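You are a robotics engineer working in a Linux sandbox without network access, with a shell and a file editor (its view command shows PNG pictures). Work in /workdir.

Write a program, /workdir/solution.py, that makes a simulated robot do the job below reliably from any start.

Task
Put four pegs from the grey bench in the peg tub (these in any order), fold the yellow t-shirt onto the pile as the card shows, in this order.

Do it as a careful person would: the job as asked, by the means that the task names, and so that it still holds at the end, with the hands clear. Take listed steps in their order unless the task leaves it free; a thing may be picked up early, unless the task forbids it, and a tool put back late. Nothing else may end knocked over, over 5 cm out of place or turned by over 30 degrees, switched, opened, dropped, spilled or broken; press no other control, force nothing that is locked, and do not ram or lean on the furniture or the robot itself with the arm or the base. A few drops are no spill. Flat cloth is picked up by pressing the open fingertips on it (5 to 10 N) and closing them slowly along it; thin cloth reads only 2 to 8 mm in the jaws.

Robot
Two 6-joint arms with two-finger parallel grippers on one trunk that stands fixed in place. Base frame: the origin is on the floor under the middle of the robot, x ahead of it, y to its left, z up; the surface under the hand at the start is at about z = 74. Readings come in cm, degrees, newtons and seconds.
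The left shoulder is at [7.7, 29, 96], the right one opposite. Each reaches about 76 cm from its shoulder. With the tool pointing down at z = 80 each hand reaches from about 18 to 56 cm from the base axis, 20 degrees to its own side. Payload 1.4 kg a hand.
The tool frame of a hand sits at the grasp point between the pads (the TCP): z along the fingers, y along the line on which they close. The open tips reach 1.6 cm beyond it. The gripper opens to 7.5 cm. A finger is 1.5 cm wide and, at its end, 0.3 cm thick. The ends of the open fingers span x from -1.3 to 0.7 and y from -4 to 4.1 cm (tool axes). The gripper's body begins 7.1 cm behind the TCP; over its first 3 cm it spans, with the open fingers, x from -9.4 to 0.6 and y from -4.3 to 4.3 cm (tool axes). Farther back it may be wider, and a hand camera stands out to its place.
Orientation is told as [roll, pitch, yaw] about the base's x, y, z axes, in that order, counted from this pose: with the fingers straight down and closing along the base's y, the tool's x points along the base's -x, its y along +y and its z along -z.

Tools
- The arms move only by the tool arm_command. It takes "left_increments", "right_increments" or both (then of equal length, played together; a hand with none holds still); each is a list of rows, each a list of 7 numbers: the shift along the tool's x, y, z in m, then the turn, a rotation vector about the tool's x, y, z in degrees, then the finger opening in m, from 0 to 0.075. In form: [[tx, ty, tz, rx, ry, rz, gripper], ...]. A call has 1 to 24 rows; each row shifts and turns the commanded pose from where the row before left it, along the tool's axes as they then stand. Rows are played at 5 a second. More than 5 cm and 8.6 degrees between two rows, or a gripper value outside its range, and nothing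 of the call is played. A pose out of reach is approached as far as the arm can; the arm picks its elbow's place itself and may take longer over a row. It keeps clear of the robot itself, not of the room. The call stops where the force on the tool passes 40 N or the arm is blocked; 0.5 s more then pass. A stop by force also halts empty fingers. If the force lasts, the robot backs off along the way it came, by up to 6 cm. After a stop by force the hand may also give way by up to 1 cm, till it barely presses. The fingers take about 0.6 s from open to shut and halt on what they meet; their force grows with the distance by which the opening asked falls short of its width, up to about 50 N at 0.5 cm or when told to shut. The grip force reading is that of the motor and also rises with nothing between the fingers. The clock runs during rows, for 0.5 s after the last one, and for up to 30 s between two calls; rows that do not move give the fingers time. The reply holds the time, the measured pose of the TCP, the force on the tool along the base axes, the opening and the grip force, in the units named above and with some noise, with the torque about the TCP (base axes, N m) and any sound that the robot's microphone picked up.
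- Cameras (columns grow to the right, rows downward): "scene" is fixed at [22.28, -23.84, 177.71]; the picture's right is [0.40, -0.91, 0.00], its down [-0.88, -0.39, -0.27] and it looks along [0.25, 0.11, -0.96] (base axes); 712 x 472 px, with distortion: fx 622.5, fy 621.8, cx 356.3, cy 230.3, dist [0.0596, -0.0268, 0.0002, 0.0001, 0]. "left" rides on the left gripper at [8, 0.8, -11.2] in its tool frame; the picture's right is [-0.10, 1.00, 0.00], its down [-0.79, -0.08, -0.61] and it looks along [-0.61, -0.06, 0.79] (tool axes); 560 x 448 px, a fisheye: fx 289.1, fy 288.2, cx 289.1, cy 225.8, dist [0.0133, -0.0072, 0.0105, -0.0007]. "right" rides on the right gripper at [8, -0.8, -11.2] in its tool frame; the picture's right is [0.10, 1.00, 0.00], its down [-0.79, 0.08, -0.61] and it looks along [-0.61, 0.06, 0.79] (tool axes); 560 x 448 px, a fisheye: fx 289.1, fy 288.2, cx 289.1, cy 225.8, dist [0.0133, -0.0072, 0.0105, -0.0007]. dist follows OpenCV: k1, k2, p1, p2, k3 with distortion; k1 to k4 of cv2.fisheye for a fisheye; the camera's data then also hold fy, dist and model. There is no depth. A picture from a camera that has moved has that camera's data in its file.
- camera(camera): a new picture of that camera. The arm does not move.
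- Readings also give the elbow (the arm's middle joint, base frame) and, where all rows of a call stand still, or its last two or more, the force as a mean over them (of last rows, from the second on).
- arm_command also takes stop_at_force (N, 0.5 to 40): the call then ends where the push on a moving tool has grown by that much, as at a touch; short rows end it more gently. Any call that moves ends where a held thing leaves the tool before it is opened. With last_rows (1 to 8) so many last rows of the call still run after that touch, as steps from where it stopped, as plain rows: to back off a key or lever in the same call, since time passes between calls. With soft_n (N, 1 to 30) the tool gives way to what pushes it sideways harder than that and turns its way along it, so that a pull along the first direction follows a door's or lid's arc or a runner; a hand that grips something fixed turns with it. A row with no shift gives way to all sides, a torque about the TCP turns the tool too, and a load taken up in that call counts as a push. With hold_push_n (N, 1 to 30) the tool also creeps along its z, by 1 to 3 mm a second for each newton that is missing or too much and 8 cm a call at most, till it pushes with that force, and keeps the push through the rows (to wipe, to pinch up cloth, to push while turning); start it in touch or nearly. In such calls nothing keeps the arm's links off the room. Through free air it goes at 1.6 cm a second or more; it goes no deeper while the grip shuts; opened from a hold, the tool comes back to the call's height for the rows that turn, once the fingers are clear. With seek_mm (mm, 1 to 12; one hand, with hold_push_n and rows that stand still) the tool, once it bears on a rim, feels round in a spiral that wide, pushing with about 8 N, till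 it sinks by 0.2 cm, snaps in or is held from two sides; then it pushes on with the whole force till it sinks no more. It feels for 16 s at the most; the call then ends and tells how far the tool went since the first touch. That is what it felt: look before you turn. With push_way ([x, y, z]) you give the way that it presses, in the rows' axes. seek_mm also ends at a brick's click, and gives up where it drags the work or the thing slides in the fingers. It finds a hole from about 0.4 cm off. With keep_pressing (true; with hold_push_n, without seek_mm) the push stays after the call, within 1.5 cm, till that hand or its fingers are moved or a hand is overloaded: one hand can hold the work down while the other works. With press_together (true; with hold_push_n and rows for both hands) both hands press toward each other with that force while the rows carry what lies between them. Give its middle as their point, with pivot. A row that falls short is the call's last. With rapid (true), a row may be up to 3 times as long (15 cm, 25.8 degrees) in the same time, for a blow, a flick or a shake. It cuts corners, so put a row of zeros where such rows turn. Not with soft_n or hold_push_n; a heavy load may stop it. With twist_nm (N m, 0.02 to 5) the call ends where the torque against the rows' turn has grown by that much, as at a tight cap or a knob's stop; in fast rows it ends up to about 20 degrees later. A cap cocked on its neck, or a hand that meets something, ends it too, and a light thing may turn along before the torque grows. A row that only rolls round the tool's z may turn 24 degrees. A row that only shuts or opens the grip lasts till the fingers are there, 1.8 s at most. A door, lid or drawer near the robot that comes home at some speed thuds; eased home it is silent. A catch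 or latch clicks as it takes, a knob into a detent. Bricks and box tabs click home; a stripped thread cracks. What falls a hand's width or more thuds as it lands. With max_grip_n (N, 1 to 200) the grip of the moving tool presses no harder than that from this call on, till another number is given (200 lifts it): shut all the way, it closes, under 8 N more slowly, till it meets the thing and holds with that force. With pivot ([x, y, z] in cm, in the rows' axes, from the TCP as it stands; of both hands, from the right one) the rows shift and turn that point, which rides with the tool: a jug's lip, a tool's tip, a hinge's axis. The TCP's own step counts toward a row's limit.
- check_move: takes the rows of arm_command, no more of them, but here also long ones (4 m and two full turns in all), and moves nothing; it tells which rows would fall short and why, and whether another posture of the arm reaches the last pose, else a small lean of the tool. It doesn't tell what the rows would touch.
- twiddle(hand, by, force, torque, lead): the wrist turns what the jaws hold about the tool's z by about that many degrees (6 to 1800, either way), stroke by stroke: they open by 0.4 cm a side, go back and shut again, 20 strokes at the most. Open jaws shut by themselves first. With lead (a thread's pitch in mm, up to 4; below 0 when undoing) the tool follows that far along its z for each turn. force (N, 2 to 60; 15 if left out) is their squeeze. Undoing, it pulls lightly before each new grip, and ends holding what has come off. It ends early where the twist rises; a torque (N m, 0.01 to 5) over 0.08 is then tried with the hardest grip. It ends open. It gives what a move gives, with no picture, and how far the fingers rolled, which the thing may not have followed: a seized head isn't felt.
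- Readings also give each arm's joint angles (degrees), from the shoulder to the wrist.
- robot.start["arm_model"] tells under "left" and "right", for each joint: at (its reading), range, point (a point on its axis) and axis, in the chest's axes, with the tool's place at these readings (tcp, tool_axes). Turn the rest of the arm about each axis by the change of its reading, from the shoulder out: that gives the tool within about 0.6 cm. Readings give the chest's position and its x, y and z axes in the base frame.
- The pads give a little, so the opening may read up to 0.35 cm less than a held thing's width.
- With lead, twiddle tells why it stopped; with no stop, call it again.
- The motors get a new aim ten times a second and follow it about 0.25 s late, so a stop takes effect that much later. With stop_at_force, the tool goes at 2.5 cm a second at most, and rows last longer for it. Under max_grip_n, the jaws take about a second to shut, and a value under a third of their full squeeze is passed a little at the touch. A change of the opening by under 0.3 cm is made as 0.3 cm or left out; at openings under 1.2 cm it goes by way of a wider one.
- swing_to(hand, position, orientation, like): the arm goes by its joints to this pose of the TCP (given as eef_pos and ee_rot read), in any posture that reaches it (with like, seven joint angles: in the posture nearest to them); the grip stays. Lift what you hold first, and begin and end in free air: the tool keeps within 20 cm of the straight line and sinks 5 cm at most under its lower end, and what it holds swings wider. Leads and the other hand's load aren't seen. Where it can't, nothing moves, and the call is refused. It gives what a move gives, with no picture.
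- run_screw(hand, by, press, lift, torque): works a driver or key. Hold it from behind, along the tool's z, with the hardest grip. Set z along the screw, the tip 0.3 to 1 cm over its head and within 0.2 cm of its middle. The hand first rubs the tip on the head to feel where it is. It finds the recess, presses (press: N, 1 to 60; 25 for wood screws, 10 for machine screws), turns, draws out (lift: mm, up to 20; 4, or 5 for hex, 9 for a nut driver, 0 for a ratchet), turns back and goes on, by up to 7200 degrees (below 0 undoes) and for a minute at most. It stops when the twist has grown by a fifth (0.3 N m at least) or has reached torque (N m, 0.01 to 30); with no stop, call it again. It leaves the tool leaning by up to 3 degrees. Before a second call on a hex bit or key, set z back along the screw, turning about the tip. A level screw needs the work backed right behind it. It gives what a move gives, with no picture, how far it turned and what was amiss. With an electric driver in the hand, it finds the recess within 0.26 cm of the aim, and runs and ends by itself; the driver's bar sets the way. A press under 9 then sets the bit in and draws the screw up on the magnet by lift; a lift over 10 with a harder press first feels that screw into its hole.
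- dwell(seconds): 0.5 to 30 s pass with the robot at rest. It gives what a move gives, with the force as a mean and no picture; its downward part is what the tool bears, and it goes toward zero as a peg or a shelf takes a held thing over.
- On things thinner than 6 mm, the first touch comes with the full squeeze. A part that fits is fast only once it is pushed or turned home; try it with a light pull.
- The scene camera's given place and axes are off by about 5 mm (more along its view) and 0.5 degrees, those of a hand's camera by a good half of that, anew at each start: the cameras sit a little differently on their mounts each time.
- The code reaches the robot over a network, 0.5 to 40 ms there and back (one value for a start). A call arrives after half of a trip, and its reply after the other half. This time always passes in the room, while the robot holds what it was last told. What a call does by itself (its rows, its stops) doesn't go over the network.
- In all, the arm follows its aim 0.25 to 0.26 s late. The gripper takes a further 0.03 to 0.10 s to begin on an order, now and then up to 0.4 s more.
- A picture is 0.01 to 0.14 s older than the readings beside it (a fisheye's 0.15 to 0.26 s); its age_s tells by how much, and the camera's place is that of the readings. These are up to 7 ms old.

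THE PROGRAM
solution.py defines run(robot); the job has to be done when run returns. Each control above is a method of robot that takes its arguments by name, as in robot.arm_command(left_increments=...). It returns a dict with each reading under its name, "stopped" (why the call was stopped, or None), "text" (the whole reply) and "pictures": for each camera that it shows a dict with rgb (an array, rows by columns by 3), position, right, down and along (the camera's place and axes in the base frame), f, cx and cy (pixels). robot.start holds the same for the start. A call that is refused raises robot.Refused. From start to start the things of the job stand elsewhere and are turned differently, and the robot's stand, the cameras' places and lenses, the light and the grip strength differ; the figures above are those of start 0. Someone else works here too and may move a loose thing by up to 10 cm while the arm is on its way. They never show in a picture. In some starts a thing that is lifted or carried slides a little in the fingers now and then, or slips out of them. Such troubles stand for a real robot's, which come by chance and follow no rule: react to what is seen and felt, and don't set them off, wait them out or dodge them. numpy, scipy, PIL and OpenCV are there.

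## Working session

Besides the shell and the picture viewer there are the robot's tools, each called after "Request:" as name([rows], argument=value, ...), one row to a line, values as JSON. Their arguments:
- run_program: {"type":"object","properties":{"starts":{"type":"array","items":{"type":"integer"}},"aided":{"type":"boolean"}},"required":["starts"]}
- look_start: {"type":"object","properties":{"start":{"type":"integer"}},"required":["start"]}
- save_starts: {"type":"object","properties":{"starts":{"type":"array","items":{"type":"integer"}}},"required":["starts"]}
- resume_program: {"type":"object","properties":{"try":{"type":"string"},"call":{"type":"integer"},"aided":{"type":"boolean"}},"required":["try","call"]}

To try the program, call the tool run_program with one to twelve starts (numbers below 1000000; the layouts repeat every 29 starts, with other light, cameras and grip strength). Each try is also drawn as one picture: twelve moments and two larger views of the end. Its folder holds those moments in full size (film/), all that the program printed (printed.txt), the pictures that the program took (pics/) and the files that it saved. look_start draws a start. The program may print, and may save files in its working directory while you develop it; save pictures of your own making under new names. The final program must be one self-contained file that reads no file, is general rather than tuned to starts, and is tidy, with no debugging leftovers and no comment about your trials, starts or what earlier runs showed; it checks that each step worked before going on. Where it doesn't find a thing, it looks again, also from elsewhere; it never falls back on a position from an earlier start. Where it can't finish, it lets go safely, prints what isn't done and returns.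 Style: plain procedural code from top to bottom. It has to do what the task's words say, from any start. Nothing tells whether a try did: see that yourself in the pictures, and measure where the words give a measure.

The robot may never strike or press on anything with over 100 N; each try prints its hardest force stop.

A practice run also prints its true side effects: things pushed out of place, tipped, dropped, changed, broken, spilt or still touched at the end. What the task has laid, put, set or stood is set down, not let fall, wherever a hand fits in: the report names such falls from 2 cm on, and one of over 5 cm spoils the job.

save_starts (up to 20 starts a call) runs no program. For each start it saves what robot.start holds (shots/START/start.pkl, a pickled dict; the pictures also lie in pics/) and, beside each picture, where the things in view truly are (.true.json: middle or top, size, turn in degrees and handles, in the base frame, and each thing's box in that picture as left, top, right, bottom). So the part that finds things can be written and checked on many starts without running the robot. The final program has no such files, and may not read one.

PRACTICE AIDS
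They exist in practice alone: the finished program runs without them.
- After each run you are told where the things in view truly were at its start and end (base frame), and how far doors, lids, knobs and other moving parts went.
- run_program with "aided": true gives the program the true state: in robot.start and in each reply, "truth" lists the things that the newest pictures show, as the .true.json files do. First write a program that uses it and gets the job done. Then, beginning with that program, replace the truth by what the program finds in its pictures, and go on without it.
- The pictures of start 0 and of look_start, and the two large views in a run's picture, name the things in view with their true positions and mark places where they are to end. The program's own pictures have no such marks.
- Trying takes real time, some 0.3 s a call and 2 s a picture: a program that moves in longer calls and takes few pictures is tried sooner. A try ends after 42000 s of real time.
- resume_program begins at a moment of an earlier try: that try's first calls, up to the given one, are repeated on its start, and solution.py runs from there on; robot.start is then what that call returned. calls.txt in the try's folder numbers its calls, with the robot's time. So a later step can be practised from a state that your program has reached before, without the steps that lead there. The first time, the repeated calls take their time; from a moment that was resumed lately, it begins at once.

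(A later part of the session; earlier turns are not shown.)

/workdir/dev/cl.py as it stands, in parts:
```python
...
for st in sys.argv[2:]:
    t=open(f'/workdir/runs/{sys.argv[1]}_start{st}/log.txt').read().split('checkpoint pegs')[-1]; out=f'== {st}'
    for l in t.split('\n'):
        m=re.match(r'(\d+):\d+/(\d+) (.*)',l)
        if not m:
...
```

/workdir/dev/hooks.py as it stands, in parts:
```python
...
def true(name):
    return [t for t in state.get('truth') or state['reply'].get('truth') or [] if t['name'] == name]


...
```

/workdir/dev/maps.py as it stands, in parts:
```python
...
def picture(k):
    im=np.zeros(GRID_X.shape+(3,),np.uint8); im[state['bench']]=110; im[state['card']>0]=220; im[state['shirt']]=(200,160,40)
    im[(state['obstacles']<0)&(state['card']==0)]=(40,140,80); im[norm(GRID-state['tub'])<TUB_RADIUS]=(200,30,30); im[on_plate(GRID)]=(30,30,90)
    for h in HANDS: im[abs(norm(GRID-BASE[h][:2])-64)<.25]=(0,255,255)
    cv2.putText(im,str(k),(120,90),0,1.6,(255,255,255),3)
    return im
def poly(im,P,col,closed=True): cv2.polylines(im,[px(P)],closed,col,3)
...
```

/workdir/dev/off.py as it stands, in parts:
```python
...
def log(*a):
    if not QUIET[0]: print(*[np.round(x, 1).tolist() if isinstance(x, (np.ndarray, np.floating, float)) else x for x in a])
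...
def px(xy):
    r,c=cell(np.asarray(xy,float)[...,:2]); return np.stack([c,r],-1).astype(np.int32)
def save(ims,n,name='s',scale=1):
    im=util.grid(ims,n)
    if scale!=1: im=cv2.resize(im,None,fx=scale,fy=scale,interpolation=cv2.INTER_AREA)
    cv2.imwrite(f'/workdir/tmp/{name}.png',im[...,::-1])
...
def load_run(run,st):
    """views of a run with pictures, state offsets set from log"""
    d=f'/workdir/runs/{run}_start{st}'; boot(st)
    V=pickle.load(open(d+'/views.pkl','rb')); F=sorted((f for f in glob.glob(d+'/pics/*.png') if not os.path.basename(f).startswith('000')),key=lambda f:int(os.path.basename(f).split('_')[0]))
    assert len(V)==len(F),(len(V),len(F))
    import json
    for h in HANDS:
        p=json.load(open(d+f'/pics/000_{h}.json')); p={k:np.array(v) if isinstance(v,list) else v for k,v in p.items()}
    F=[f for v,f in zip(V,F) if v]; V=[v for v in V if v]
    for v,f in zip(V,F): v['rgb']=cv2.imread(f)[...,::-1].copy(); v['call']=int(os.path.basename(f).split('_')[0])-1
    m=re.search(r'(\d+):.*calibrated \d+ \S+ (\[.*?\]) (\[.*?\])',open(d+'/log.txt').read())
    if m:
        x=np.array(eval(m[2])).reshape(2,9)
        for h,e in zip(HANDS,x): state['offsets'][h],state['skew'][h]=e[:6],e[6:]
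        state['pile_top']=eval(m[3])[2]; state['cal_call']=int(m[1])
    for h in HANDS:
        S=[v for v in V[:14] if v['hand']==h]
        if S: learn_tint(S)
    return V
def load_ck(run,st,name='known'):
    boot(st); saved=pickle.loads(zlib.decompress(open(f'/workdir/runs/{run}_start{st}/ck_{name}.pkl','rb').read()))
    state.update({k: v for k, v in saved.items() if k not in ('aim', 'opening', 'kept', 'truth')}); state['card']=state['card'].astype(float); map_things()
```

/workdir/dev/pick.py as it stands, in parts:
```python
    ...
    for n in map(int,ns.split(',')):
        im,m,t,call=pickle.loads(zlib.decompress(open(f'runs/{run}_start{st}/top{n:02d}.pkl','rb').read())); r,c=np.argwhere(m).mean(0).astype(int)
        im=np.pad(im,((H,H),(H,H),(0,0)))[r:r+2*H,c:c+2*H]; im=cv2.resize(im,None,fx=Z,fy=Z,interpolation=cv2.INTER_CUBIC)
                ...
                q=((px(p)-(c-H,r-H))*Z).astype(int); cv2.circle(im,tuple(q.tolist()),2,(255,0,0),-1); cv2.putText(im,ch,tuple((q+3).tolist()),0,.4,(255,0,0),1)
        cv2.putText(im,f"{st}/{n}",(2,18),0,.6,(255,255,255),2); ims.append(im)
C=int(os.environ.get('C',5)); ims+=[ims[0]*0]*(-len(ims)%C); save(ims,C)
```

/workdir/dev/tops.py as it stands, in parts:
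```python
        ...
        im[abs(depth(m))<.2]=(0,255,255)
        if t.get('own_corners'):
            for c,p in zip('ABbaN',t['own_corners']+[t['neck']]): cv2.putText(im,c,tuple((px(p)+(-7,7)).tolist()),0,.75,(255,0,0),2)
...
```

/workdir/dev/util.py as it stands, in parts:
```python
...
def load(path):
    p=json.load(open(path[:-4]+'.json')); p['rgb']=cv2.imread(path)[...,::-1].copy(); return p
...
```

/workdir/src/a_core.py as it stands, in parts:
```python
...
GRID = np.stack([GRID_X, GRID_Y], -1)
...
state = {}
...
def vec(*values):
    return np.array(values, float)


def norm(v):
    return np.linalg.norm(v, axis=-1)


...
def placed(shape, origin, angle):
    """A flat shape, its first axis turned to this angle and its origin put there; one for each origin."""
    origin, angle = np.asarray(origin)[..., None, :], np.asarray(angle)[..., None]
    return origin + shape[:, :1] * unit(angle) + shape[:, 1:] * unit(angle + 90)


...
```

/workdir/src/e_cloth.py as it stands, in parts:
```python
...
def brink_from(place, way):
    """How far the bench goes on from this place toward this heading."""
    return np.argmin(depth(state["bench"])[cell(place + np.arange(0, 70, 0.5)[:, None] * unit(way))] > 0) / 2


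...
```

View /workdir/tmp/s.png

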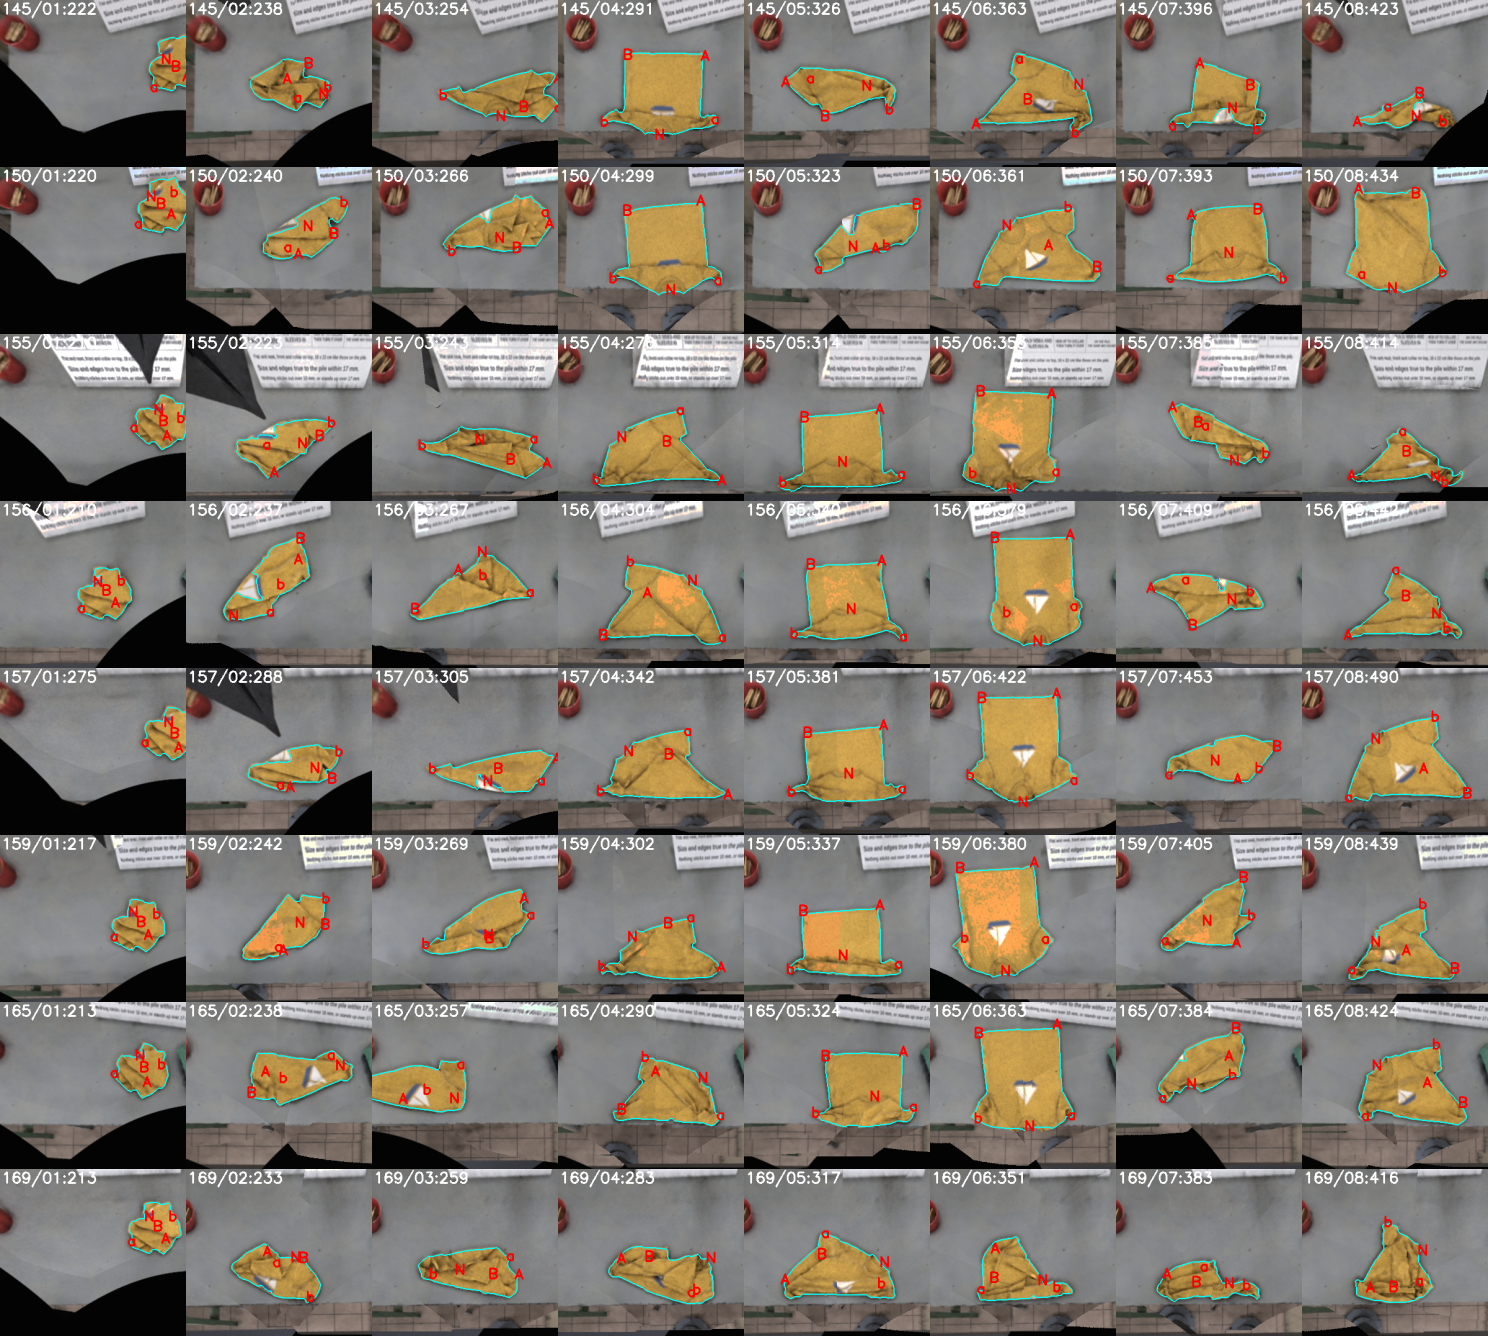

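```bash
cd /workdir; cat > dev/pw.py <<'E'
"""pinch widths along the unfolding, with true corner distances"""
from off import *
run=sys.argv[1]
for st in sys.argv[2:]:
    d=f'runs/{run}_start{st}'; out=f'== {st} '; t=None; shut=''
    for l in open(d+'/log.txt').read().split('checkpoint pegs')[-1].split('\n'):
        m=re.match(r'(\d+):\d+/(\d+) (.*)',l)
        if not m: continue
        s=m[3]
        if s.startswith('seen'):
            n=int(s.split()[1]); im,mask,t,call=pickle.loads(zlib.decompress(open(f'{d}/top{n:02d}.pkl','rb').read())); out+=f'\n  {n}:a{s.split()[3]} '
        elif s.startswith('pair'):
            P=np.array(eval(s.split()[1])); C=np.array(t['own_corners']+[t['neck']])[:,:2]
            out+='pair '+','.join(f"{'ABbaN'[norm(C-p).argmin()]}{norm(C-p).min():.0f}" for p in P)+' '
        elif s.startswith('shut'): out+='('+s[5:]+')'
        elif s.startswith('taut'): out+=' '+s[:9]
        elif s.startswith('strip'): out+=' strip'+s.split()[1][0]+s.split()[3]
        elif s.startswith('face') or s.startswith('known') or s.startswith('checkp'): out+=s[:16]+' '
    print(out.replace('\n  ',' | '))
E
python3 dev/pw.py 034 145 150 152 155 156 157 159 164 165 169 173
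```

```text
== 145  | 1:a313  stripr-90.0(0.3) | 2:a409  stripr-90.0(0.4) | 3:a545 pair b1,a1 (0.4 0.3) taut 44.6 | 4:a1022 face up True 179  stripr-90.0(0.7) stripl90.0(0.4) | 5:a522 pair A1,b8 (0.3 0.6) taut 44.2 | 6:a789 pair a2,b8 (0.4 0.7) taut 37.6 | 7:a542 pair A1,b7 (0.4 0.8) taut 38.1 | 8:a150  stripr-90.0(0.4) | 9:a557  stripr-90.0(0.1) | 10:a517  stripr-90.0(0.6) | 11:a446  stripr-90.0(0.6) | 12:a468 pair b7,A2 (0.7 0.5) taut 41.1 | 13:a847 pair b6,a1 (0.7 0.3) taut 36.6 | 14:a578 pair b4,A1 (0.5 0.3) taut 37.3 | 15:a346 pair B0,A1 (0.2 0.4) taut 29.5
== 150  | 1:a319  stripr-75.0(0.5) | 2:a433  stripr-75.0(0.4) | 3:a581 pair b0,a1 (0.6 0.4) taut 44.0 | 4:a1085 face up True 186  stripr-70.0(0.3) | 5:a562 pair a2,B1 (0.3 0.2) taut 50.1 | 6:a948 pair a1,b2 (0.3 0.3) taut 45.3 | 7:a910 pair A1,B1 (0.3 0.3) taut 28.7 | 8:a1206 checkpoint flat (0.2) | 9:a981 (0.4) | 10:a909 (0.2) | 11:a749 (0.5) | 12:a639 checkpoint sides  | 13:a637  stripr-75.0(0.6) | 14:a534 pair N6,A1 (0.4 0.3) taut 45.1 | 15:a631 pair b8,a2 (0.8 0.3) taut 36.3 | 16:a741 pair b8,A1 (0.4 0.4) taut 44.7 | 17:a401 pair b7,B1 (0.4 0.3) taut 34.0 | 18:a650 pair b6,A1 (0.6 0.2) taut 46.9
== 152  | 1:a312  stripl-80.0(0.5) | 2:a441  stripl-80.0(0.3) | 3:a675 pair b1,A1 (0.6 0.3) taut 50.6 | 4:a858 pair b1,a1 (0.4 0.3) taut 40.0 | 5:a893 face up False 80 pair B0,A1 (0.2 0.4) taut 27.7 | 6:a1121  stripr-65.0(0.5) | 7:a552 pair a5,B0 (0.5 0.2) taut 45.3 | 8:a751 pair a6,b1 (0.8 0.4) taut 38.9 | 9:a859 pair A2,B2 (0.6 0.6) taut 29.4 | 10:a1260 known pair [0, 1 (0.7 0.3) taut 46.7 | 11:a1011 face up False 18 (0.3 0.5) taut 29.3 | 12:a1131 known pair [0, 1 (0.6 0.7) taut 38.4 | 13:a860 face up False 16 (0.3 0.2) taut 31.3 | 14:a1194 known pair [0, 1 (0.6 0.7) taut 38.3 | 15:a896 face up False 16 (0.3 0.2)
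== 155  | 1:a305  stripr-90.0(0.4) | 2:a442  stripr-90.0(0.5) | 3:a559 pair b1,A1 (0.4 0.3) taut 48.5 | 4:a847 pair b0,a1 (0.4 0.3) taut 45.8 | 5:a999 face up False 18 (0.2 0.3) taut 31.1 | 6:a1219  stripr-90.0(0.6) stripl70.0(0.6) | 7:a427 pair A1,b2 (0.3 0.6) taut 40.4 | 8:a438 pair A0,a1 (0.4 0.6) taut 30.8 | 9:a1038 pair A2,b3 (0.2 0.5) taut 41.8 | 10:a469 pair B0,b1 (0.2 0.8) taut 33.8 | 11:a583 pair A1,b3 (0.3 0.4) taut 38.9 | 12:a303  stripr-90.0(0.4) | 13:a447  stripr-90.0(0.2) | 14:a544 pair B11,a1 (0.3 0.4) taut 41.0 | 15:a640  stripl-90.0(0.3) | 16:a629  stripr-90.0(0.7)
== 156  | 1:a299  stripr-60.0(0.5) | 2:a510  stripr-60.0(0.3) | 3:a576 pair B2,a2 (0.6 0.3) taut 49.5 | 4:a952 pair b1,a2 (0.3 0.3) taut 45.4 | 5:a930 face up False 18 (0.3 0.4) taut 29.3 | 6:a1318  stripr-90.0(0.7) stripl90.0(0.6) | 7:a513 pair A1,b8 (0.5 0.7) taut 42.6 | 8:a575 pair a1,b6 (0.3 0.4) taut 40.1 | 9:a724 face up False 16 (0.3 0.4) taut 30.9 | 10:a1295 checkpoint flat (0.3) | 11:a1089 (0.4) | 12:a974 (0.2) | 13:a860 (0.3) | 14:a653 checkpoint sides (0.0 0.0)(0.0 0.2)(0.0 0.2) | 15:a670  stripl90.0(0.3) | 16:a760 pair B1,a7 (0.2 0.3) taut 48.1 | 17:a703 pair b2,a2 (0.3 0.7) taut 38.0
== 157  | 1:a298  stripr-90.0(0.2) | 2:a389  stripr-90.0(0.3) | 3:a469 pair b0,A2 (0.4 0.3) taut 47.0 | 4:a807 pair b1,a0 (0.5 0.4) taut 43.1 | 5:a911 face up False 18 (0.3 0.2) taut 30.3 | 6:a1285  stripr-90.0(0.4) | 7:a505 pair a1,B2 (0.5 0.2) taut 45.3 | 8:a999 pair a1,b1 (0.4 0.3) taut 44.2 | 9:a931 face up False 17 (0.3 0.5) taut 26.7 | 10:a1326 checkpoint flat (0.4) | 11:a1109 (0.2) | 12:a988 (0.3) | 13:a782 (0.4) | 14:a643 checkpoint sides  | 15:a647  stripl-95.0(0.2) | 16:a600  stripr-90.0(0.2) | 17:a531 pair B5,a2 (0.6 0.3) taut 48.4 | 18:a486 pair A1,a1 (0.3 0.5) taut 35.4 | 19:a1150 pair A2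,b10 (0.6 0.6) taut 43.7 | 20:a615 pair B2,N7 (0.2 0.6) taut 34.3
== 159  | 1:a300  stripr-65.0(0.3) | 2:a500  stripr-65.0(0.3) | 3:a577 pair b2,A4 (0.5 0.4) taut 44.1 | 4:a676 pair b2,a1 (0.8 0.2) taut 45.0 | 5:a845 face up False 18 (0.3 0.0)(0.3 0.3) taut 31.0 | 6:a1317  stripr-70.0(0.5) | 7:a530 pair a3,B2 (0.7 0.2) taut 45.2 | 8:a628 pair a4,b2 (0.8 0.4) taut 40.6 | 9:a744 face up False 19 (0.2 0.3) taut 25.7 | 10:a1194 known pair [0, 1 (0.4 0.7) taut 33.1 | 11:a861 face up False 17 (0.2 0.3) taut 28.4 | 12:a1278 checkpoint flat (0.3) | 13:a1070 (0.3) | 14:a977 (0.2) | 15:a782 (0.5) | 16:a643 checkpoint sides (0.2 0.2) | 17:a347 checkpoint hem checkpoint docke (0.6 0.5)
== 164  | 1:a296  stripr90.0(0.3) | 2:a720 pair B1,N6 (0.2 0.3) taut 49.3 | 3:a708 pair b4,a9 (0.4 0.7) taut 34.3 | 4:a1133 pair A1,b1 (0.6 0.3) taut 51.4 | 5:a688 pair a1,b1 (0.3 0.6) taut 40.7 | 6:a1001 face up False 17 (0.3 0.2) taut 32.1 | 7:a1273 checkpoint flat (0.2) | 8:a1120 (0.2) | 9:a975 (0.2) | 10:a716 (0.6) | 11:a604 checkpoint sides (0.3 0.2) | 12:a386 checkpoint hem  | 13:a385  stripl-100.0(0.7) stripr90.0(0.6) | 14:a461 pair A2,N7 (0.3 0.6) taut 44.0 | 15:a565 pair B2,N4 (0.2 0.4) taut 39.1 | 16:a650 face up False 24 pair A2,N4 (0.2 0.5) taut 42.1 | 17:a409 pair A1,a1 (0.4 0.3) taut 30.4 | 18:a818 pair b2,a3 (0.3 0.3) taut 47.2
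== 165  | 1:a296  stripr95.0(0.3) | 2:a590  stripl-90.0(0.2) | 3:a642 pair B4,a0 (0.6 0.5) taut 44.8 | 4:a714 pair b1,a0 (0.3 0.6) taut 42.1 | 5:a884 face up False 17 (0.3 0.4) taut 27.9 | 6:a1282  stripr-65.0(0.4) | 7:a514 pair a2,B1 (0.6 0.2) taut 43.9 | 8:a862 pair a2,b2 (0.5 0.3) taut 39.6 | 9:a798 pair A1,B3 (0.3 0.4) taut 23.7 | 10:a891 pair A1,N5 (0.4 0.3) taut 43.0 | 11:a752 pair A1,b1 (0.4 0.3) taut 46.5 | 12:a750 pair a1,b4 (0.3 0.7) taut 45.1 | 13:a848 pair A2,b1 (0.4 0.6) taut 46.7 | 14:a637 pair a1,b5 (0.3 0.6) taut 45.3 | 15:a618  stripr95.0(0.4)
== 169  | 1:a303  stripr-90.0(0.2) | 2:a477  stripr-90.0(0.6) | 3:a536  stripr-90.0(0.2) | 4:a645 pair A8,b7 (0.5 0.7) taut 43.3 | 5:a741 pair a2,b7 (0.4 0.7) taut 36.0 | 6:a533 pair A9,b6 (0.2 0.8) taut 39.1 | 7:a384 pair A8,a4 (0.4 0.4) taut 29.8 | 8:a574 pair b2,a5 (0.3 0.3) taut 44.7 | 9:a932 face up False 17 (0.6 0.3) taut 28.6 | 10:a1342  stripr-90.0(0.7) stripl90.0(0.5) | 11:a514 pair A2,b4 (0.4 0.4) taut 43.7 | 12:a830 pair a2,b4 (0.3 0.9) taut 40.0 | 13:a650 face up False 16 (0.4 0.6) taut 28.9 | 14:a1281 checkpoint flat (0.2)
== 173  | 1:a303  stripl90.0(0.2) | 2:a386  stripl90.0(0.2) | 3:a500 pair B6,N11 (0.3 0.5) taut 38.7 | 4:a442 pair B9,N7 (0.3 0.6) taut 35.4 | 5:a610 pair A9,a1 (0.4 0.3) taut 37.1 | 6:a947 pair b5,a5 (0.3 0.4) taut 45.3 | 7:a903 face up False 17 (0.4 0.2) taut 31.4 | 8:a1227  stripr-60.0(0.7) stripl85.0(0.4) | 9:a480 pair A2,b2 (0.3 0.7) taut 47.4 | 10:a802 pair a0,b2 (0.3 0.6) taut 43.2 | 11:a894 face up False 17 (0.4 0.3) taut 28.7 | 12:a1270 checkpoint flat (0.3) | 13:a1110 (0.2) | 14:a981 (0.2) | 15:a802 (0.3) | 16:a656 checkpoint sides (0.2 0.2) | 17:a347 checkpoint hem checkpoint docke (0.6 0.5)
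```

```bash
cd /workdir; ls runs/034_start173 | head -30; grep -h -B3 -A2 "STOP None" runs/034_start{150,152,156,173}/log.txt | cut -c1-330; sed -n 1,5p runs/034_start173/calls.txt | cut -c1-200
```

```text
calls.txt
ck_docked.pkl
ck_flat.pkl
ck_hem.pkl
ck_known.pkl
ck_pegs.pkl
ck_sides.pkl
film
film.png
log.txt
pics
printed.txt
solution.py
top01.pkl
top02.pkl
top03.pkl
top04.pkl
top05.pkl
top06.pkl
top07.pkl
top08.pkl
top09.pkl
top10.pkl
top11.pkl
top12.pkl
top13.pkl
top14.pkl
top15.pkl
top16.pkl
top17.pkl
626:964/4139 span 39.1 2.3
626:964/4139 taut 36.3 False
626:964/4140 lay two 36.3 [34.0,0.0] -5.0 33.0 -1.9
629:970/4246 STOP None ["right hand out of reach, approached as far as the arm can: row 1 (row 1: the arm can't take that pose from this posture; short by 0.0 cm and 3.0 degrees)"] [-19.9,36.1,110.1,33.8,90.0,-14.9] [20.5,31.0,119.3,29.7,90.0,25.5]
649:1003/4299 seen 16 area 741 0.5 79.6
649:1003/4299 hem 1
--
665:1032/4707 span 47.3 2.1
665:1032/4707 taut 44.7 False
665:1032/4707 lay two 44.7 [35.0,-7.2] 0.0 33.0 -2.4
668:1038/4814 STOP None ["right hand out of reach, approached as far as the arm can: row 1 (row 1: the arm can't take that pose from this posture; short by 0.0 cm and 4.0 degrees)"] [-24.0,36.8,108.8,34.4,90.0,-24.0] [0.7,31.8,117.9,30.3,90.0,0.7]
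681:1060/4845 seen 17 area 401 0.3 79.4
681:1060/4846 hem 1
--
696:1085/5155 span 36.2 1.7
696:1085/5155 taut 34.0 False
696:1085/5156 lay two 34.0 [34.0,0.0] -5.0 33.0 -1.8
699:1091/5242 STOP None ["right hand out of reach, approached as far as the arm can: row 1 (row 1: the arm can't take that pose from this posture; short by 0.0 cm and 7.0 degrees)"] [-21.7,36.6,109.1,34.2,90.0,-16.7] [22.3,31.8,117.9,30.3,90.0,27.3]
703:1098/5254 resync right [-1.7,-1.6,-0.2]
719:1124/5276 seen 18 area 650 0.5 79.6
--
415:645/2687 span 42.3 2.9
415:645/2687 taut 38.9 False
415:645/2688 lay two 38.9 [23.0,24.5] -5.0 39.0 -5.2
418:651/2812 STOP None ["left hand out of reach, approached as far as the arm can: row 1 (row 1: the arm can't take that pose from this posture; short by 0.0 cm and 4.0 degrees)"] [30.7,27.9,127.3,32.8,90.8,35.8] [54.1,54.0,83.1,54.9,73.9,57.4]
426:663/2851 seen 9 area 859 0.6 79.1
426:663/2851 hem 1
--
477:747/3631 span 49.7 2.4
477:747/3631 taut 46.7 False
477:747/3632 lay two 46.7 [24.5,20.8] 0.0 39.0 -5.7
480:754/3848 STOP None ["right hand out of reach, approached as far as the arm can: row 1 (row 1: the arm can't take that pose from this posture; short by 0.0 cm and 3.0 degrees)"] [32.4,34.9,118.6,42.4,91.4,32.6] [44.0,48.5,94.5,51.7,76.3,42.2]
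484:762/3881 resync left [-1.0,-0.4,-2.2]
491:768/3888 seen 11 area 1011 0.7 77.0
--
422:686/2587 span 45.5 2.4
422:686/2587 taut 42.6 False
422:686/2588 lay two 42.6 [25.8,-4.0] 0.0 39.0 -11.7
425:692/2697 STOP None ["right hand out of reach, approached as far as the arm can: row 1 (row 1: the arm can't take that pose from this posture; short by 0.0 cm and 3.0 degrees)"] [-28.1,28.8,125.9,33.3,89.4,-28.1] [11.2,25.1,132.9,30.1,90.3,11.2]
442:722/2743 seen 8 area 575 0.4 79.6
442:722/2743 hem 1
--
486:797/3581 span 20.7 -0.6
487:798/3598 span 23.7 -0.5
488:799/3613 span 26.7 -0.1
489:800/3640 STOP None ['right hand out of reach, approached as far as the arm can: row 1 (row 1: joint 4 at its end (1 is at the shoulder); short by 0.8 cm and 2.0 degrees)'] [-44.3,-15.7,66.0,85.7,100.3,-48.5] [2.1,-34.6,76.6,87.0,62.7,15.3]
489:800/3640 span 28.2 0.0
490:801/3672 span 31.2 1.3
--
292:438/1291 span 37.9 2.0
292:438/1291 taut 35.4 False
292:438/1291 lay two 35.4 [34.5,6.5] 0.0 33.0 -2.3
295:444/1401 STOP None ["right hand out of reach, approached as far as the arm can: row 1 (row 1: the arm can't take that pose from this posture; short by 0.0 cm and 3.0 degrees)"] [-10.0,31.8,117.9,30.3,90.0,-10.0] [29.7,39.0,104.7,36.3,90.0,29.7]
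311:471/1436 seen 5 area 610 0.4 79.7
311:471/1436 hem 1
--
326:498/1651 span 39.8 2.2
326:498/1651 taut 37.1 False
326:498/1652 lay two 37.1 [34.5,6.5] 0.0 33.0 -2.7
329:504/1717 STOP None ["right hand out of reach, approached as far as the arm can: row 1 (row 1: the arm can't take that pose from this posture; short by 0.0 cm and 6.0 degrees)"] [-8.6,31.6,118.3,30.1,90.0,-8.6] [28.6,38.3,106.0,35.7,90.0,28.6]
337:520/1740 resync right [-1.2,-1.7,-0.3]
345:531/1750 seen 6 area 947 0.6 78.6
1 2.2 s arm_command
2 5.8 s arm_command
3 6.8 s dwell
4 6.9 s camera
5 8.8 s arm_command
```

```bash
cd /workdir; grep -rh "out of reach" runs/*/printed.txt runs/*/log.txt | grep -v "trouble\|Trouble\|Stopped" | cut -c1-420 | sed -E 's/^[0-9]+:[0-9/]+ //' | sort | uniq | awk 'NR%2==1' | head -40
```

```text
STOP None ["left hand out of reach, approached as far as the arm can: row 1 (row 1: the arm can't take that pose from this posture; short by 0.0 cm and 4.0 degrees)"] [-72.8,72.3,38.8,41.4,63.1,28.7] [-47.2,25.8,144.8,-1.7,40.8,37.4]
STOP None ["left hand out of reach, approached as far as the arm can: row 1 (row 1: the arm can't take that pose from this posture; short by 0.0 cm and 5.0 degrees)"]
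STOP None ["left hand out of reach, approached as far as the arm can: row 2 (row 2: the arm would meet the robot's body; short by 1.3 cm and 0.0 degrees)"]
STOP None ["right hand out of reach, approached as far as the arm can: row 1 (row 1: the arm can't take that pose from this posture; short by 0.0 cm and 3.0 degrees)"] [-19.9,36.1,110.1,33.8,90.0,-14.9] [20.5,31.0,119.3,29.7,90.0,25.5]
STOP None ["right hand out of reach, approached as far as the arm can: row 1 (row 1: the arm can't take that pose from this posture; short by 0.0 cm and 3.0 degrees)"] [32.4,34.9,118.6,42.4,91.4,32.6] [44.0,48.5,94.5,51.7,76.3,42.2]
STOP None ["right hand out of reach, approached as far as the arm can: row 1 (row 1: the arm can't take that pose from this posture; short by 0.0 cm and 4.0 degrees)"] [-24.0,36.8,108.8,34.4,90.0,-24.0] [0.7,31.8,117.9,30.3,90.0,0.7]
STOP None ["right hand out of reach, approached as far as the arm can: row 1 (row 1: the arm can't take that pose from this posture; short by 0.0 cm and 6.0 degrees)"] [-8.6,31.6,118.3,30.1,90.0,-8.6] [28.6,38.3,106.0,35.7,90.0,28.6]
STOP None ["right hand out of reach, approached as far as the arm can: row 1 (row 1: the arm can't take that pose from this posture; short by 0.0 cm and 8.0 degrees)"]
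STOP None ['left hand out of reach, approached as far as the arm can: row 1 (row 1: the arm would meet the other arm; short by 0.5 cm and 0.0 degrees)']
STOP None ['left hand out of reach, approached as far as the arm can: row 1 (row 1: the arm would meet the other arm; short by 1.8 cm and 7.0 degrees)']
STOP None ['left hand out of reach, approached as far as the arm can: row 1 (row 1: the arm would meet the other arm; short by 3.1 cm and 0.0 degrees)']
STOP None ['left hand out of reach, approached as far as the arm can: row 1 (row 1: the arm would meet the other arm; short by 3.9 cm and 2.0 degrees)']
STOP None ['left hand out of reach, approached as far as the arm can: row 2 (row 2: the arm would meet the other arm; short by 1.3 cm and 6.0 degrees)']
STOP None ['left hand out of reach, approached as far as the arm can: row 2 (row 2: the arm would meet the other arm; short by 2.7 cm and 3.0 degrees)']
STOP None ['left hand out of reach, approached as far as the arm can: row 4 (row 4: the arm would meet the other arm; short by 3.1 cm and 6.0 degrees)']
STOP None ['left hand out of reach, approached as far as the arm can: row 6 (row 6: the arm would meet the other arm; short by 1.6 cm and 3.0 degrees)']
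STOP None ['right hand out of reach, approached as far as the arm can: row 1 (row 1: joint 4 at its end (1 is at the shoulder); short by 0.8 cm and 2.0 degrees)'] [-44.3,-15.7,66.0,85.7,100.3,-48.5] [2.1,-34.6,76.6,87.0,62.7,15.3]
STOP None ['right hand out of reach, approached as far as the arm can: row 1 (row 1: the arm is stretched; short by 0.0 cm and 5.0 degrees)']
STOP None ['right hand out of reach, approached as far as the arm can: row 1 (row 1: the arm would meet the other arm; short by 2.8 cm and 8.0 degrees)']
STOP None ['right hand out of reach, approached as far as the arm can: row 1 (row 1: the arm would meet the other arm; short by 4.5 cm and 4.0 degrees)']
STOP None ['right hand out of reach, approached as far as the arm can: row 17 (row 17: the arm would meet the other arm; short by 1.6 cm and 3.0 degrees)']
STOP None ['right hand out of reach, approached as far as the arm can: row 3 (row 3: the arm would meet the other arm; short by 3.4 cm and 2.0 degrees)']
STOP None ['right hand out of reach, approached as far as the arm can: row 7 (row 7: the arm would meet the other arm; short by 0.7 cm and 1.0 degrees)']
STOP stopped in row 16 (right hand): the arm was blocked (forearm on the other arm); the commanded pose is now the measured one ['right hand out of reach, approached as far as the arm can: row 15 (row 15: the arm would meet the other arm; short by 4.0 cm and 1.0 degrees)']
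left hand out of reach, approached as far as the arm can: row 1 (row 1: joint 4 at its end (1 is at the shoulder); short by 3.6 cm and 0.0 degrees)
left hand out of reach, approached as far as the arm can: row 3 (row 3: joint 4 at its end (1 is at the shoulder); short by 3.1 cm and 0.0 degrees)
```

```bash
cd /workdir; grep -E "spread at|hem fold|packet|^[0-9:/]+ flat|dock|dragged|slid" runs/034_start*/log.txt | sed -E 's/runs.034_start//; s/.log.txt:[0-9]+:[0-9]+\/[0-9]+//' | cut -c1-250
```

```text
145 spread at [66.5,-0.8] 180.0 6.900000095367432
150 spread at [68.5,-0.5] 180.0 9.100000381469727
150 flat [] 0
150 hem fold [-5.8,5.9] [[71.1,7.9],[70.1,-3.9]] 0.0 False False
150 trouble the hem fold is out of reach
152 spread at [60.2,6.0] 155.0 9.5
152 flat [[6.0,14.0],[8.0,14.0],[39.0,6.0],[20.0,-14.0],[22.0,-14.0],[39.0,-6.0]] 0
152 flat [[39.0,6.0],[34.0,-14.0]] 0
152 flat [[30.0,12.0],[32.0,12.0],[26.0,14.0],[28.0,14.0],[30.0,14.0],[32.0,14.0]] 0
152 flat [[30.0,14.0],[32.0,14.0],[34.0,14.0],[32.0,16.3]] 0
155 spread at [56.5,4.0] 177.5 10.0
155 flat [[38.5,0.0],[39.0,6.0],[38.5,-0.0]] 0
156 spread at [64.5,-6.0] 180.0 2.5999999046325684
156 flat [] 0
156 flat [] 0
156 hem fold [-6.1,4.9] [[64.8,-5.2],[63.1,-16.1]] 0.0 True True
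157 spread at [68.2,-1.0] 180.0 5.599999904632568
157 flat [] 0
157 flat [] 0
157 hem fold [-5.0,6.0] [[67.7,5.3],[68.0,-5.7]] 0.0 False False
157 trouble the hem fold is out of reach
159 spread at [64.8,8.8] 180.0 2.5
159 flat [] 0
159 flat [[6.0,14.0],[8.0,14.0],[10.0,14.0],[2.0,13.0],[32.0,16.3],[6.0,-14.0]] 0
159 flat [] 0
159 hem fold [-5.9,5.1] [[64.8,15.6],[65.8,4.7]] 0.0 True True
159 packet [45.9,8.2] 182.9 17.5 [[-8.8,-8.8,-8.5,-8.2,-8.5,-8.0,-7.8,-0.0],[8.2,8.2,8.2,8.8,9.0,10.0,7.0,0.0]] [[0.0,0.0,0.0,0.0,0.2],[18.8,20.2,20.0,19.8,18.2]]
159 dock [45.0,-25.8] -5.0 23.3
159 dragged right [42.8,-48.6] [1.6,15.9] [-0.6,-0.9,0.7]
159 slid ('gree', [45.1, -34.7, 77.1], -97.0, None, None) ('blue', [44.7, -36.6, 75.0], -99.0, None, None) ('t-sh', [38.1, 7.5, 75.7], None, 78.7, [[47.6, -0.3, 76.1], [46.6, 16.8, 76.8], [28.1, 15.5, 74.9], [29.5, -2.0, 75.1]])
159 dragged right [43.7,-34.0] [1.6,10.1] [-0.6,-0.8,0.5]
159 slid ('gree', [46.1, -26.0, 77.1], -97.0, None, None) ('blue', [45.8, -28.0, 75.0], -99.0, None, None) ('t-sh', [38.1, 7.5, 75.7], None, 78.7, [[47.6, -0.3, 76.1], [46.6, 16.8, 76.8], [28.1, 15.5, 74.9], [29.5, -2.0, 75.1]])
159 checkpoint docked
164 spread at [64.5,-6.2] 180.0 9.0
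164 flat [] 0
164 hem fold [-7.2,3.8] [[65.6,2.6],[64.3,-8.4]] 9.0 True True
164 packet [52.3,-2.4] 194.8 23.2 [[-10.0,-12.0,-11.2,-11.8,-12.2,-11.2,-8.0,-0.0],[4.8,6.5,8.5,10.2,11.8,9.0,1.8,0.0]] [[0.5,0.2,-1.0,-0.2,6.0],[19.2,19.8,19.5,18.0,16.5]]
165 spread at [68.2,0.2] 180.0 9.0
165 flat [] 0
165 flat [[6.0,10.0],[8.0,10.0],[34.0,10.0],[6.0,12.0],[8.0,12.0],[10.0,12.0]] 0
169 spread at [68.0,-0.2] 180.0 5.099999904632568
169 flat [] 0
169 flat [] 0
173 spread at [66.2,5.0] 180.0 10.600000381469727
173 flat [] 0
173 flat [] 0
173 hem fold [-5.0,6.5] [[66.8,10.7],[67.5,-0.7]] 2.0 True True
173 packet [47.5,4.2] 178.2 19.5 [[-8.8,-9.2,-9.0,-9.0,-8.8,-9.2,-0.0,-0.0],[8.2,9.0,9.5,10.2,10.8,11.2,0.0,0.0]] [[0.0,0.0,0.0,-0.2,0.2],[18.2,17.8,17.8,17.5,17.8]]
173 checkpoint docked
```

```bash
cd /workdir; cat dev/maps.py dev/r6.py dev/r4.py dev/r5.py; python3 - <<'E'
import pickle
s=pickle.load(open('/workdir/shots/0/start.pkl','rb'))
for j in s['arm_model']['left']['joints'] if 'joints' in s['arm_model']['left'] else s['arm_model']['left']: print(j)
E
```

```text
from off import *
def layout(k,name='known'):
    st=87+k
    run=[r for r in ('029','028','027') if os.path.exists(f'/workdir/runs/{r}_start{st}/ck_{name}.pkl')][0]
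    load_ck(run,st,name)
    f=f'/workdir/tmp/card{k}.pkl'
    if not os.path.exists(f):
        import off
        c,q=[a.astype(np.float32) for a in pickle.load(open(f'/workdir/tmp/mos{k}.pkl','rb'))]
        real=off.mosaic; off.mosaic=lambda v,z:(c,q); old=state['bench']; learn_bench(None); off.mosaic=real
        pickle.dump((state['card'].astype(np.float16),(state['bench']|old)&(state['card']==0)),open(f,'wb'))
    card,state['bench']=pickle.load(open(f,'rb')); state['card']=card.astype(float); state['home']=state['tub']; map_things()
def picture(k):
    im=np.zeros(GRID_X.shape+(3,),np.uint8); im[state['bench']]=110; im[state['card']>0]=220; im[state['shirt']]=(200,160,40)
    im[(state['obstacles']<0)&(state['card']==0)]=(40,140,80); im[norm(GRID-state['tub'])<TUB_RADIUS]=(200,30,30); im[on_plate(GRID)]=(30,30,90)
    for h in HANDS: im[abs(norm(GRID-BASE[h][:2])-64)<.25]=(0,255,255)
    cv2.putText(im,str(k),(120,90),0,1.6,(255,255,255),3)
    return im
def poly(im,P,col,closed=True): cv2.polylines(im,[px(P)],closed,col,3)
def rect(a,b): return np.array([[a,b],[a,-b],[-a,-b],[-a,b]])/2
if __name__=='__main__':
    ims=[]
    for k in range(29):
        layout(k); ims.append(picture(k)[30:450,60:])
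    save(ims,5,scale=.52)
from r4 import *
QUIET[0]=0
np.set_printoptions(precision=1,suppress=True,linewidth=200)
for k in map(int,sys.argv[1:]):
    print('==',k); hem,collar=prep(k); print('tub',state['home'],state['tub'],'pile',state['pile'])
    for f,a in [(plan_lay,(s,)) for s in (33,40,46,51)]+[(plan_strip,(h,t)) for h,t in (('left',ALL_ROUND),('right',ALL_ROUND),('left',-90+np.arange(-30,31,5.)),('right',90+np.arange(-30,31,5.)),('right',-90+np.arange(-30,31,5.)),('left',90+np.arange(-30,31,5.)))]:
        try: f(*a)
        except Trouble as t: print(f.__name__,a[0],t)
from maps import *
import off
QUIET[0]=1
def slide(goals,costs):
    room = np.minimum(state["free_of_tub"], -depth(state["shirt"]))[cell(np.linspace(state["tub"], goals, 12, axis=1))]
    clear = room.min(1) > min(room[0, 0], TUB_RADIUS + 1) - 1
    options = [(costs[k] + 0.1 * far, hand, goals[k]) for k in np.flatnonzero(clear) for hand in HANDS for far in [max(norm(place - BASE[hand][:2]) for place in (goals[k], state["tub"]))] if far < 71]
    for _, hand, goal in sorted(options, key=lambda option: option[0])[:40]:
        if plan_slide(hand, goal) is not None: state['tub']=goal; map_things(); return
    raise Trouble('no way')
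off.slide_tub=slide
def prep(k):
    layout(k); state['pile_home']=state['pile'].copy()
    state['spread']=hem,collar=plan_spread(); clear_tub_from(work_area(hem,collar)); state['heap']=0; map_things(); return hem,collar
if __name__=='__main__':
  np.set_printoptions(precision=1,suppress=True,linewidth=200)
  for k in map(int,sys.argv[1:]):
    hem,collar=prep(k)
    m,tr=plan_hem_lay(); P=hold_points(m,tr,26)
    print(k,hem,collar,state['tub'])
    for h in HANDS:
        for mg in (0.3,-.7):
            J=postures(h,P[h],0*P[h][:,0]+wrap(tr,180),mg); print(h,mg,P[h][-1],norm(P[h][-1,:2]-BASE[h][:2]).round(),np.isnan(J[:,0])*1)
    draw=np.clip(max(24.5-(hem+38.4*unit(collar))[0], LENGTH-4-brink_from(hem,collar)),0,9)
    fold=hem+(20-draw)*unit(collar); state['shirt']=covered(placed(rect(22,19)+(11,0),fold,collar)); print('fold',fold)
    for a in (-20,0,20,40):
        print(a); 
        for x in range(62,30,-4): print(x,''.join('#' if plan_turn(fold,collar,BENCH,np.r_[x,y,a,21,17.3]) else '.' for y in range(-4,-42,-4)))
from r4 import *
np.set_printoptions(precision=1,suppress=True,linewidth=200)
class Done(Exception): pass
OUT=[]
def nop(*a,**k): pass
for n in ('park','travel','move','press','rise','tell'): setattr(off,n,nop)
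off.lag=lambda h:np.zeros(3)
rl=off.log
def lg(*a):
    global last
    if a[0]=='dragged': last=state['pile']+np.r_[a[3]*.9,0,0,0]; last[2]+=np.clip(wrap(G[1]-last[2]),-16,16); OUT.append('D'+a[1][0])
    if a[0]=='pushed':
        OUT.append(f'P{a[1][0]}{a[3]:.0f}:{norm(a[4][:2]):.0f}')
        n=unit(a[3]-a[4][2]/2); s=a[4][:2]; a[4][:2]=(s@n)*n+(s-(s@n)*n)*R.uniform(0.45,1)+R.normal(0,.5,2); a[4][2]+=R.normal(0,.3*norm(s))
    if a[0]=='dock': G[:]=a[1],a[2]; OUT.append(f'dock{a[1].round()}{a[2]}')
R=np.random.default_rng(1); G=[0,0]; off.log=lg
off.seek=lambda *a:last
def ss():
    state['shirt']=covered(placed(rect(22,18),state['pile'][:2],state['pile'][2])); return state['pile'].copy()
off.see_stack=ss
for k in map(int,sys.argv[1:]):
    t=time.time(); OUT[:]=[k]
    try:
        hem,collar=prep(k); m,tr=plan_hem_lay(); P=hold_points(m,tr,26)
        OUT+=[hem.round(),state['tub'].round(),'lay',gap({h:postures(h,P[h],0*P[h][:,0]+wrap(tr,180),-.7) for h in HANDS}).min().round(),'home',state['pile'][:3].round()]
        draw=np.clip(max(24.5-(hem+38.4*unit(collar))[0], LENGTH-4-brink_from(hem,collar)),0,9)
        fold=hem+(20-draw)*unit(collar); state['shirt']=covered(placed(rect(22,19)+(11,0),fold,collar))
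        f=f'/workdir/tmp/dock{k}.pkl'
        if not os.path.exists(f): fetch_pile(fold,collar); pickle.dump(state['pile'],open(f,'wb'))
        OUT[1:]=[state['pile_home'][:3].round()]
        for rep in range(6):
            state['pile']=pickle.load(open(f,'rb')); ss(); n=len(OUT)
            try: push_pile_home(np.zeros(5)); OUT[n:]=[len(OUT)-n,(state['pile']-state['pile_home'])[:3].round().astype(int)]
            except Trouble: OUT+=['FAIL',(state['pile']-state['pile_home'])[:3].round()]
    except Trouble as e: OUT+=[e,state['pile'][:3].round()]
    print(*OUT,round(time.time()-t),flush=True)
at
range
point
axis
slides
tcp
tool_axes
```

```bash
cd /workdir; cat > dev/m34.py <<'E'
from maps import *
run=sys.argv[1]; ims=[]
for st in map(int,sys.argv[2:]):
    load_ck(run,st,'pegs'); im=picture(st); hem,collar=state['spread']
    poly(im,placed(vec((0,-15.3),(0,15.3),(26,15.3),(33,24),(43.5,5),(43.5,-5),(33,-24),(26,-15.3)),hem,collar),(255,255,0))
    print(st,hem,collar,brink_from(hem,collar),state['pile'].round(1),state['tub'].round())
    ims.append(im[30:450,60:])
save(ims,4,scale=.6)
E
python3 dev/m34.py 034 145 150 152 155 156 157 159 164 165 169 173; python3 - <<'E'
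import pickle,json,glob
s=pickle.load(open('/workdir/shots/0/start.pkl','rb'))
print(s['arm_model']['left']['range'])
for k in range(29):
    T=json.load(open(f'/workdir/shots/{k}/pics/000_scene.true.json')) if glob.glob(f'/workdir/shots/{k}/pics/000_scene.true.json') else None
    T=T if isinstance(T,list) else T.get('things',T)
    g={t['name']:t for t in T}
    a,b=g.get('folded green t-shirt'),g.get('folded blue t-shirt')
    if a and b: print(k,a['centre'],b['centre'],a.get('yaw'),b.get('yaw'))
E
```

```text
145 [66.5  -0.75] 180.0 39.5 [ 62.9 -69.9 -17.5  20.7  17.3] [66. 28.]
150 [68.5 -0.5] 180.0 38.5 [ 47.6 -59.6 -14.7  21.5  17.8] [67. 28.]
152 [60.25  6.  ] 155.0 48.5 [ 33.1 -40.9   0.   21.2  18. ] [66. 43.]
155 [56.5  4. ] 177.5 39.5 [ 51.5 -55.7 -14.   21.2  17.8] [66. 33.]
156 [64.5 -6. ] 180.0 44.0 [ 44.6 -47.7  31.7  21.5  17.6] [55. 47.]
157 [68.25 -1.  ] 180.0 42.0 [ 57.2 -56.6  -2.5  20.4  16.9] [66. 34.]
159 [64.75  8.75] 180.0 45.0 [ 42.8 -48.6   6.2  20.9  17.6] [65. 38.]
164 [64.5  -6.25] 180.0 37.5 [ 44.4 -63.9 -15.5  21.   17.6] [66. 31.]
165 [68.25  0.25] 180.0 38.0 [ 52.2 -44.8  18.4  21.1  17.6] [61. 42.]
169 [68.   -0.25] 180.0 42.5 [ 54.7 -51.1 -26.   20.7  17.5] [60. 39.]
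173 [66.25  5.  ] 180.0 35.5 [ 46.8 -30.5  -4.2  21.   17.8] [55. 43.]
[[-148.0, 173.0], [-88.0, 118.0], [0.0, 0.0], [2.0, 175.0], [-88.0, 88.0], [2.0, 178.0], [-118.0, 118.0]]
4 [7.8, -68.3, 77.1] [6.8, -69.0, 75.0] -139.0 -142.0
7 [34.1, -40.8, 77.1] [33.9, -41.7, 75.0] -90.0 -93.0
16 [2.6, -68.8, 77.1] [1.9, -69.3, 75.0] -135.0 -138.0
27 [6.3, -70.3, 77.1] [6.0, -70.9, 75.0] -130.0 -133.0
28 [48.8, -29.2, 77.1] [48.6, -30.5, 75.0] -94.0 -97.0
```

View /workdir/tmp/s.png

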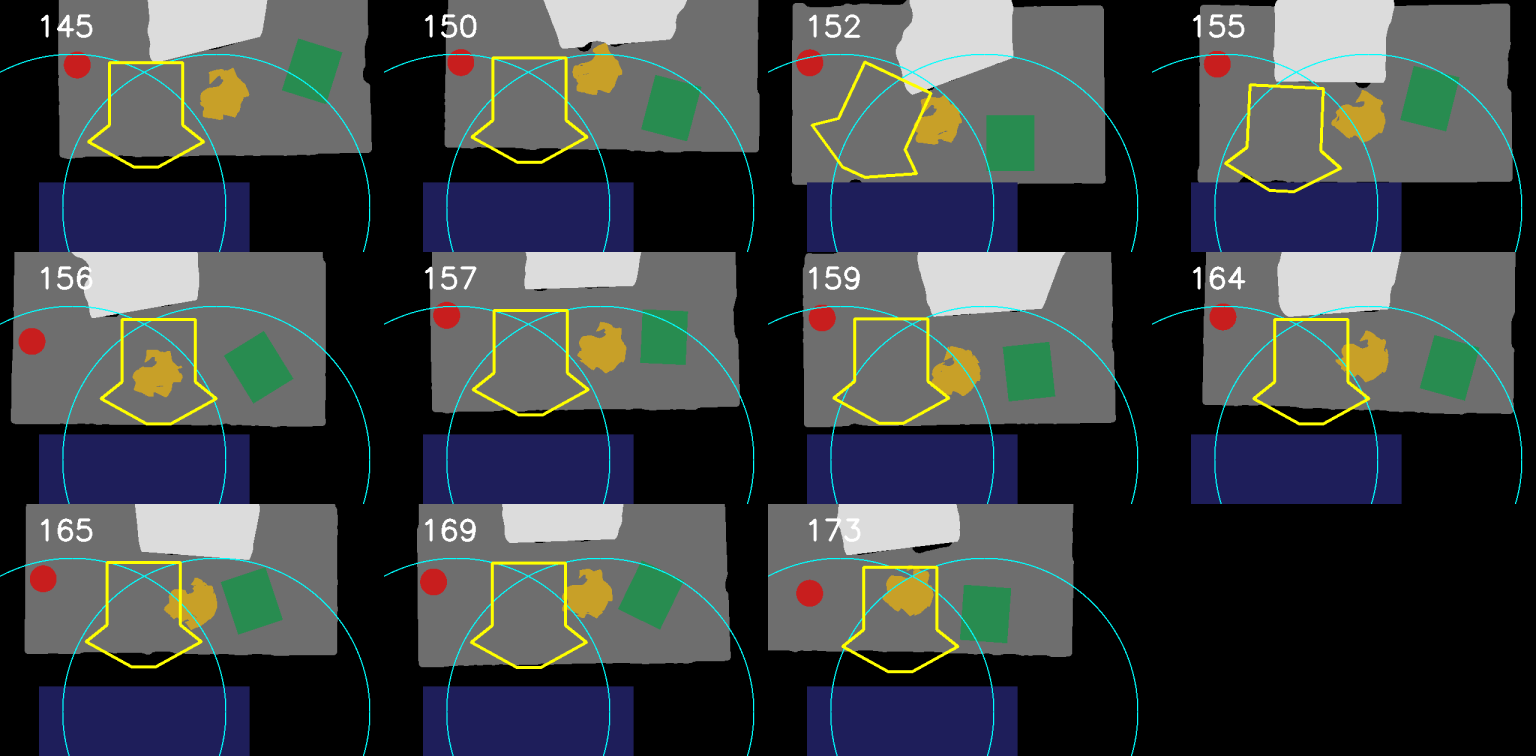

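```bash
cd /workdir; cat > dev/pk.py <<'E'
"""pk.py run st:n,n,n ... : chosen top views, larger"""
from off import *
run=sys.argv[1]; ims=[]; S=float(os.environ.get('S',1)); N=int(os.environ.get('N',6))
for a in sys.argv[2:]:
    st,ns=a.split(':')
    for n in map(int,ns.split(',')):
        im,m,t,call=pickle.loads(zlib.decompress(open(f'runs/{run}_start{st}/top{n:02d}.pkl','rb').read())); im=im.copy()
        c=px(GRID[m].mean(0)); c=np.clip(c,125,(570,370))
        if t.get('own_corners'):
            for k,p in zip('ABbaN',t['own_corners']+[t['neck']]): cv2.putText(im,k,tuple((px(p)+(-4,4)).tolist()),0,.45,(255,0,0),1)
        im=im[c[1]-115:c[1]+115,c[0]-115:c[0]+115].copy(); cv2.putText(im,f'{st}/{n}',(2,14),0,.5,(255,255,255),1); ims.append(cv2.resize(im,None,fx=S,fy=S,interpolation=cv2.INTER_AREA if S<1 else cv2.INTER_CUBIC))
save(ims,N)
E
S=1.1 python3 dev/pk.py 034 164:7,8,9,10,11,12 159:12,13,14,15,16,17 173:12,13,14,15,16,17 150:8,9,10,11,12,12 157:10,11,12,13,14,14
```

```text
(no output)
```

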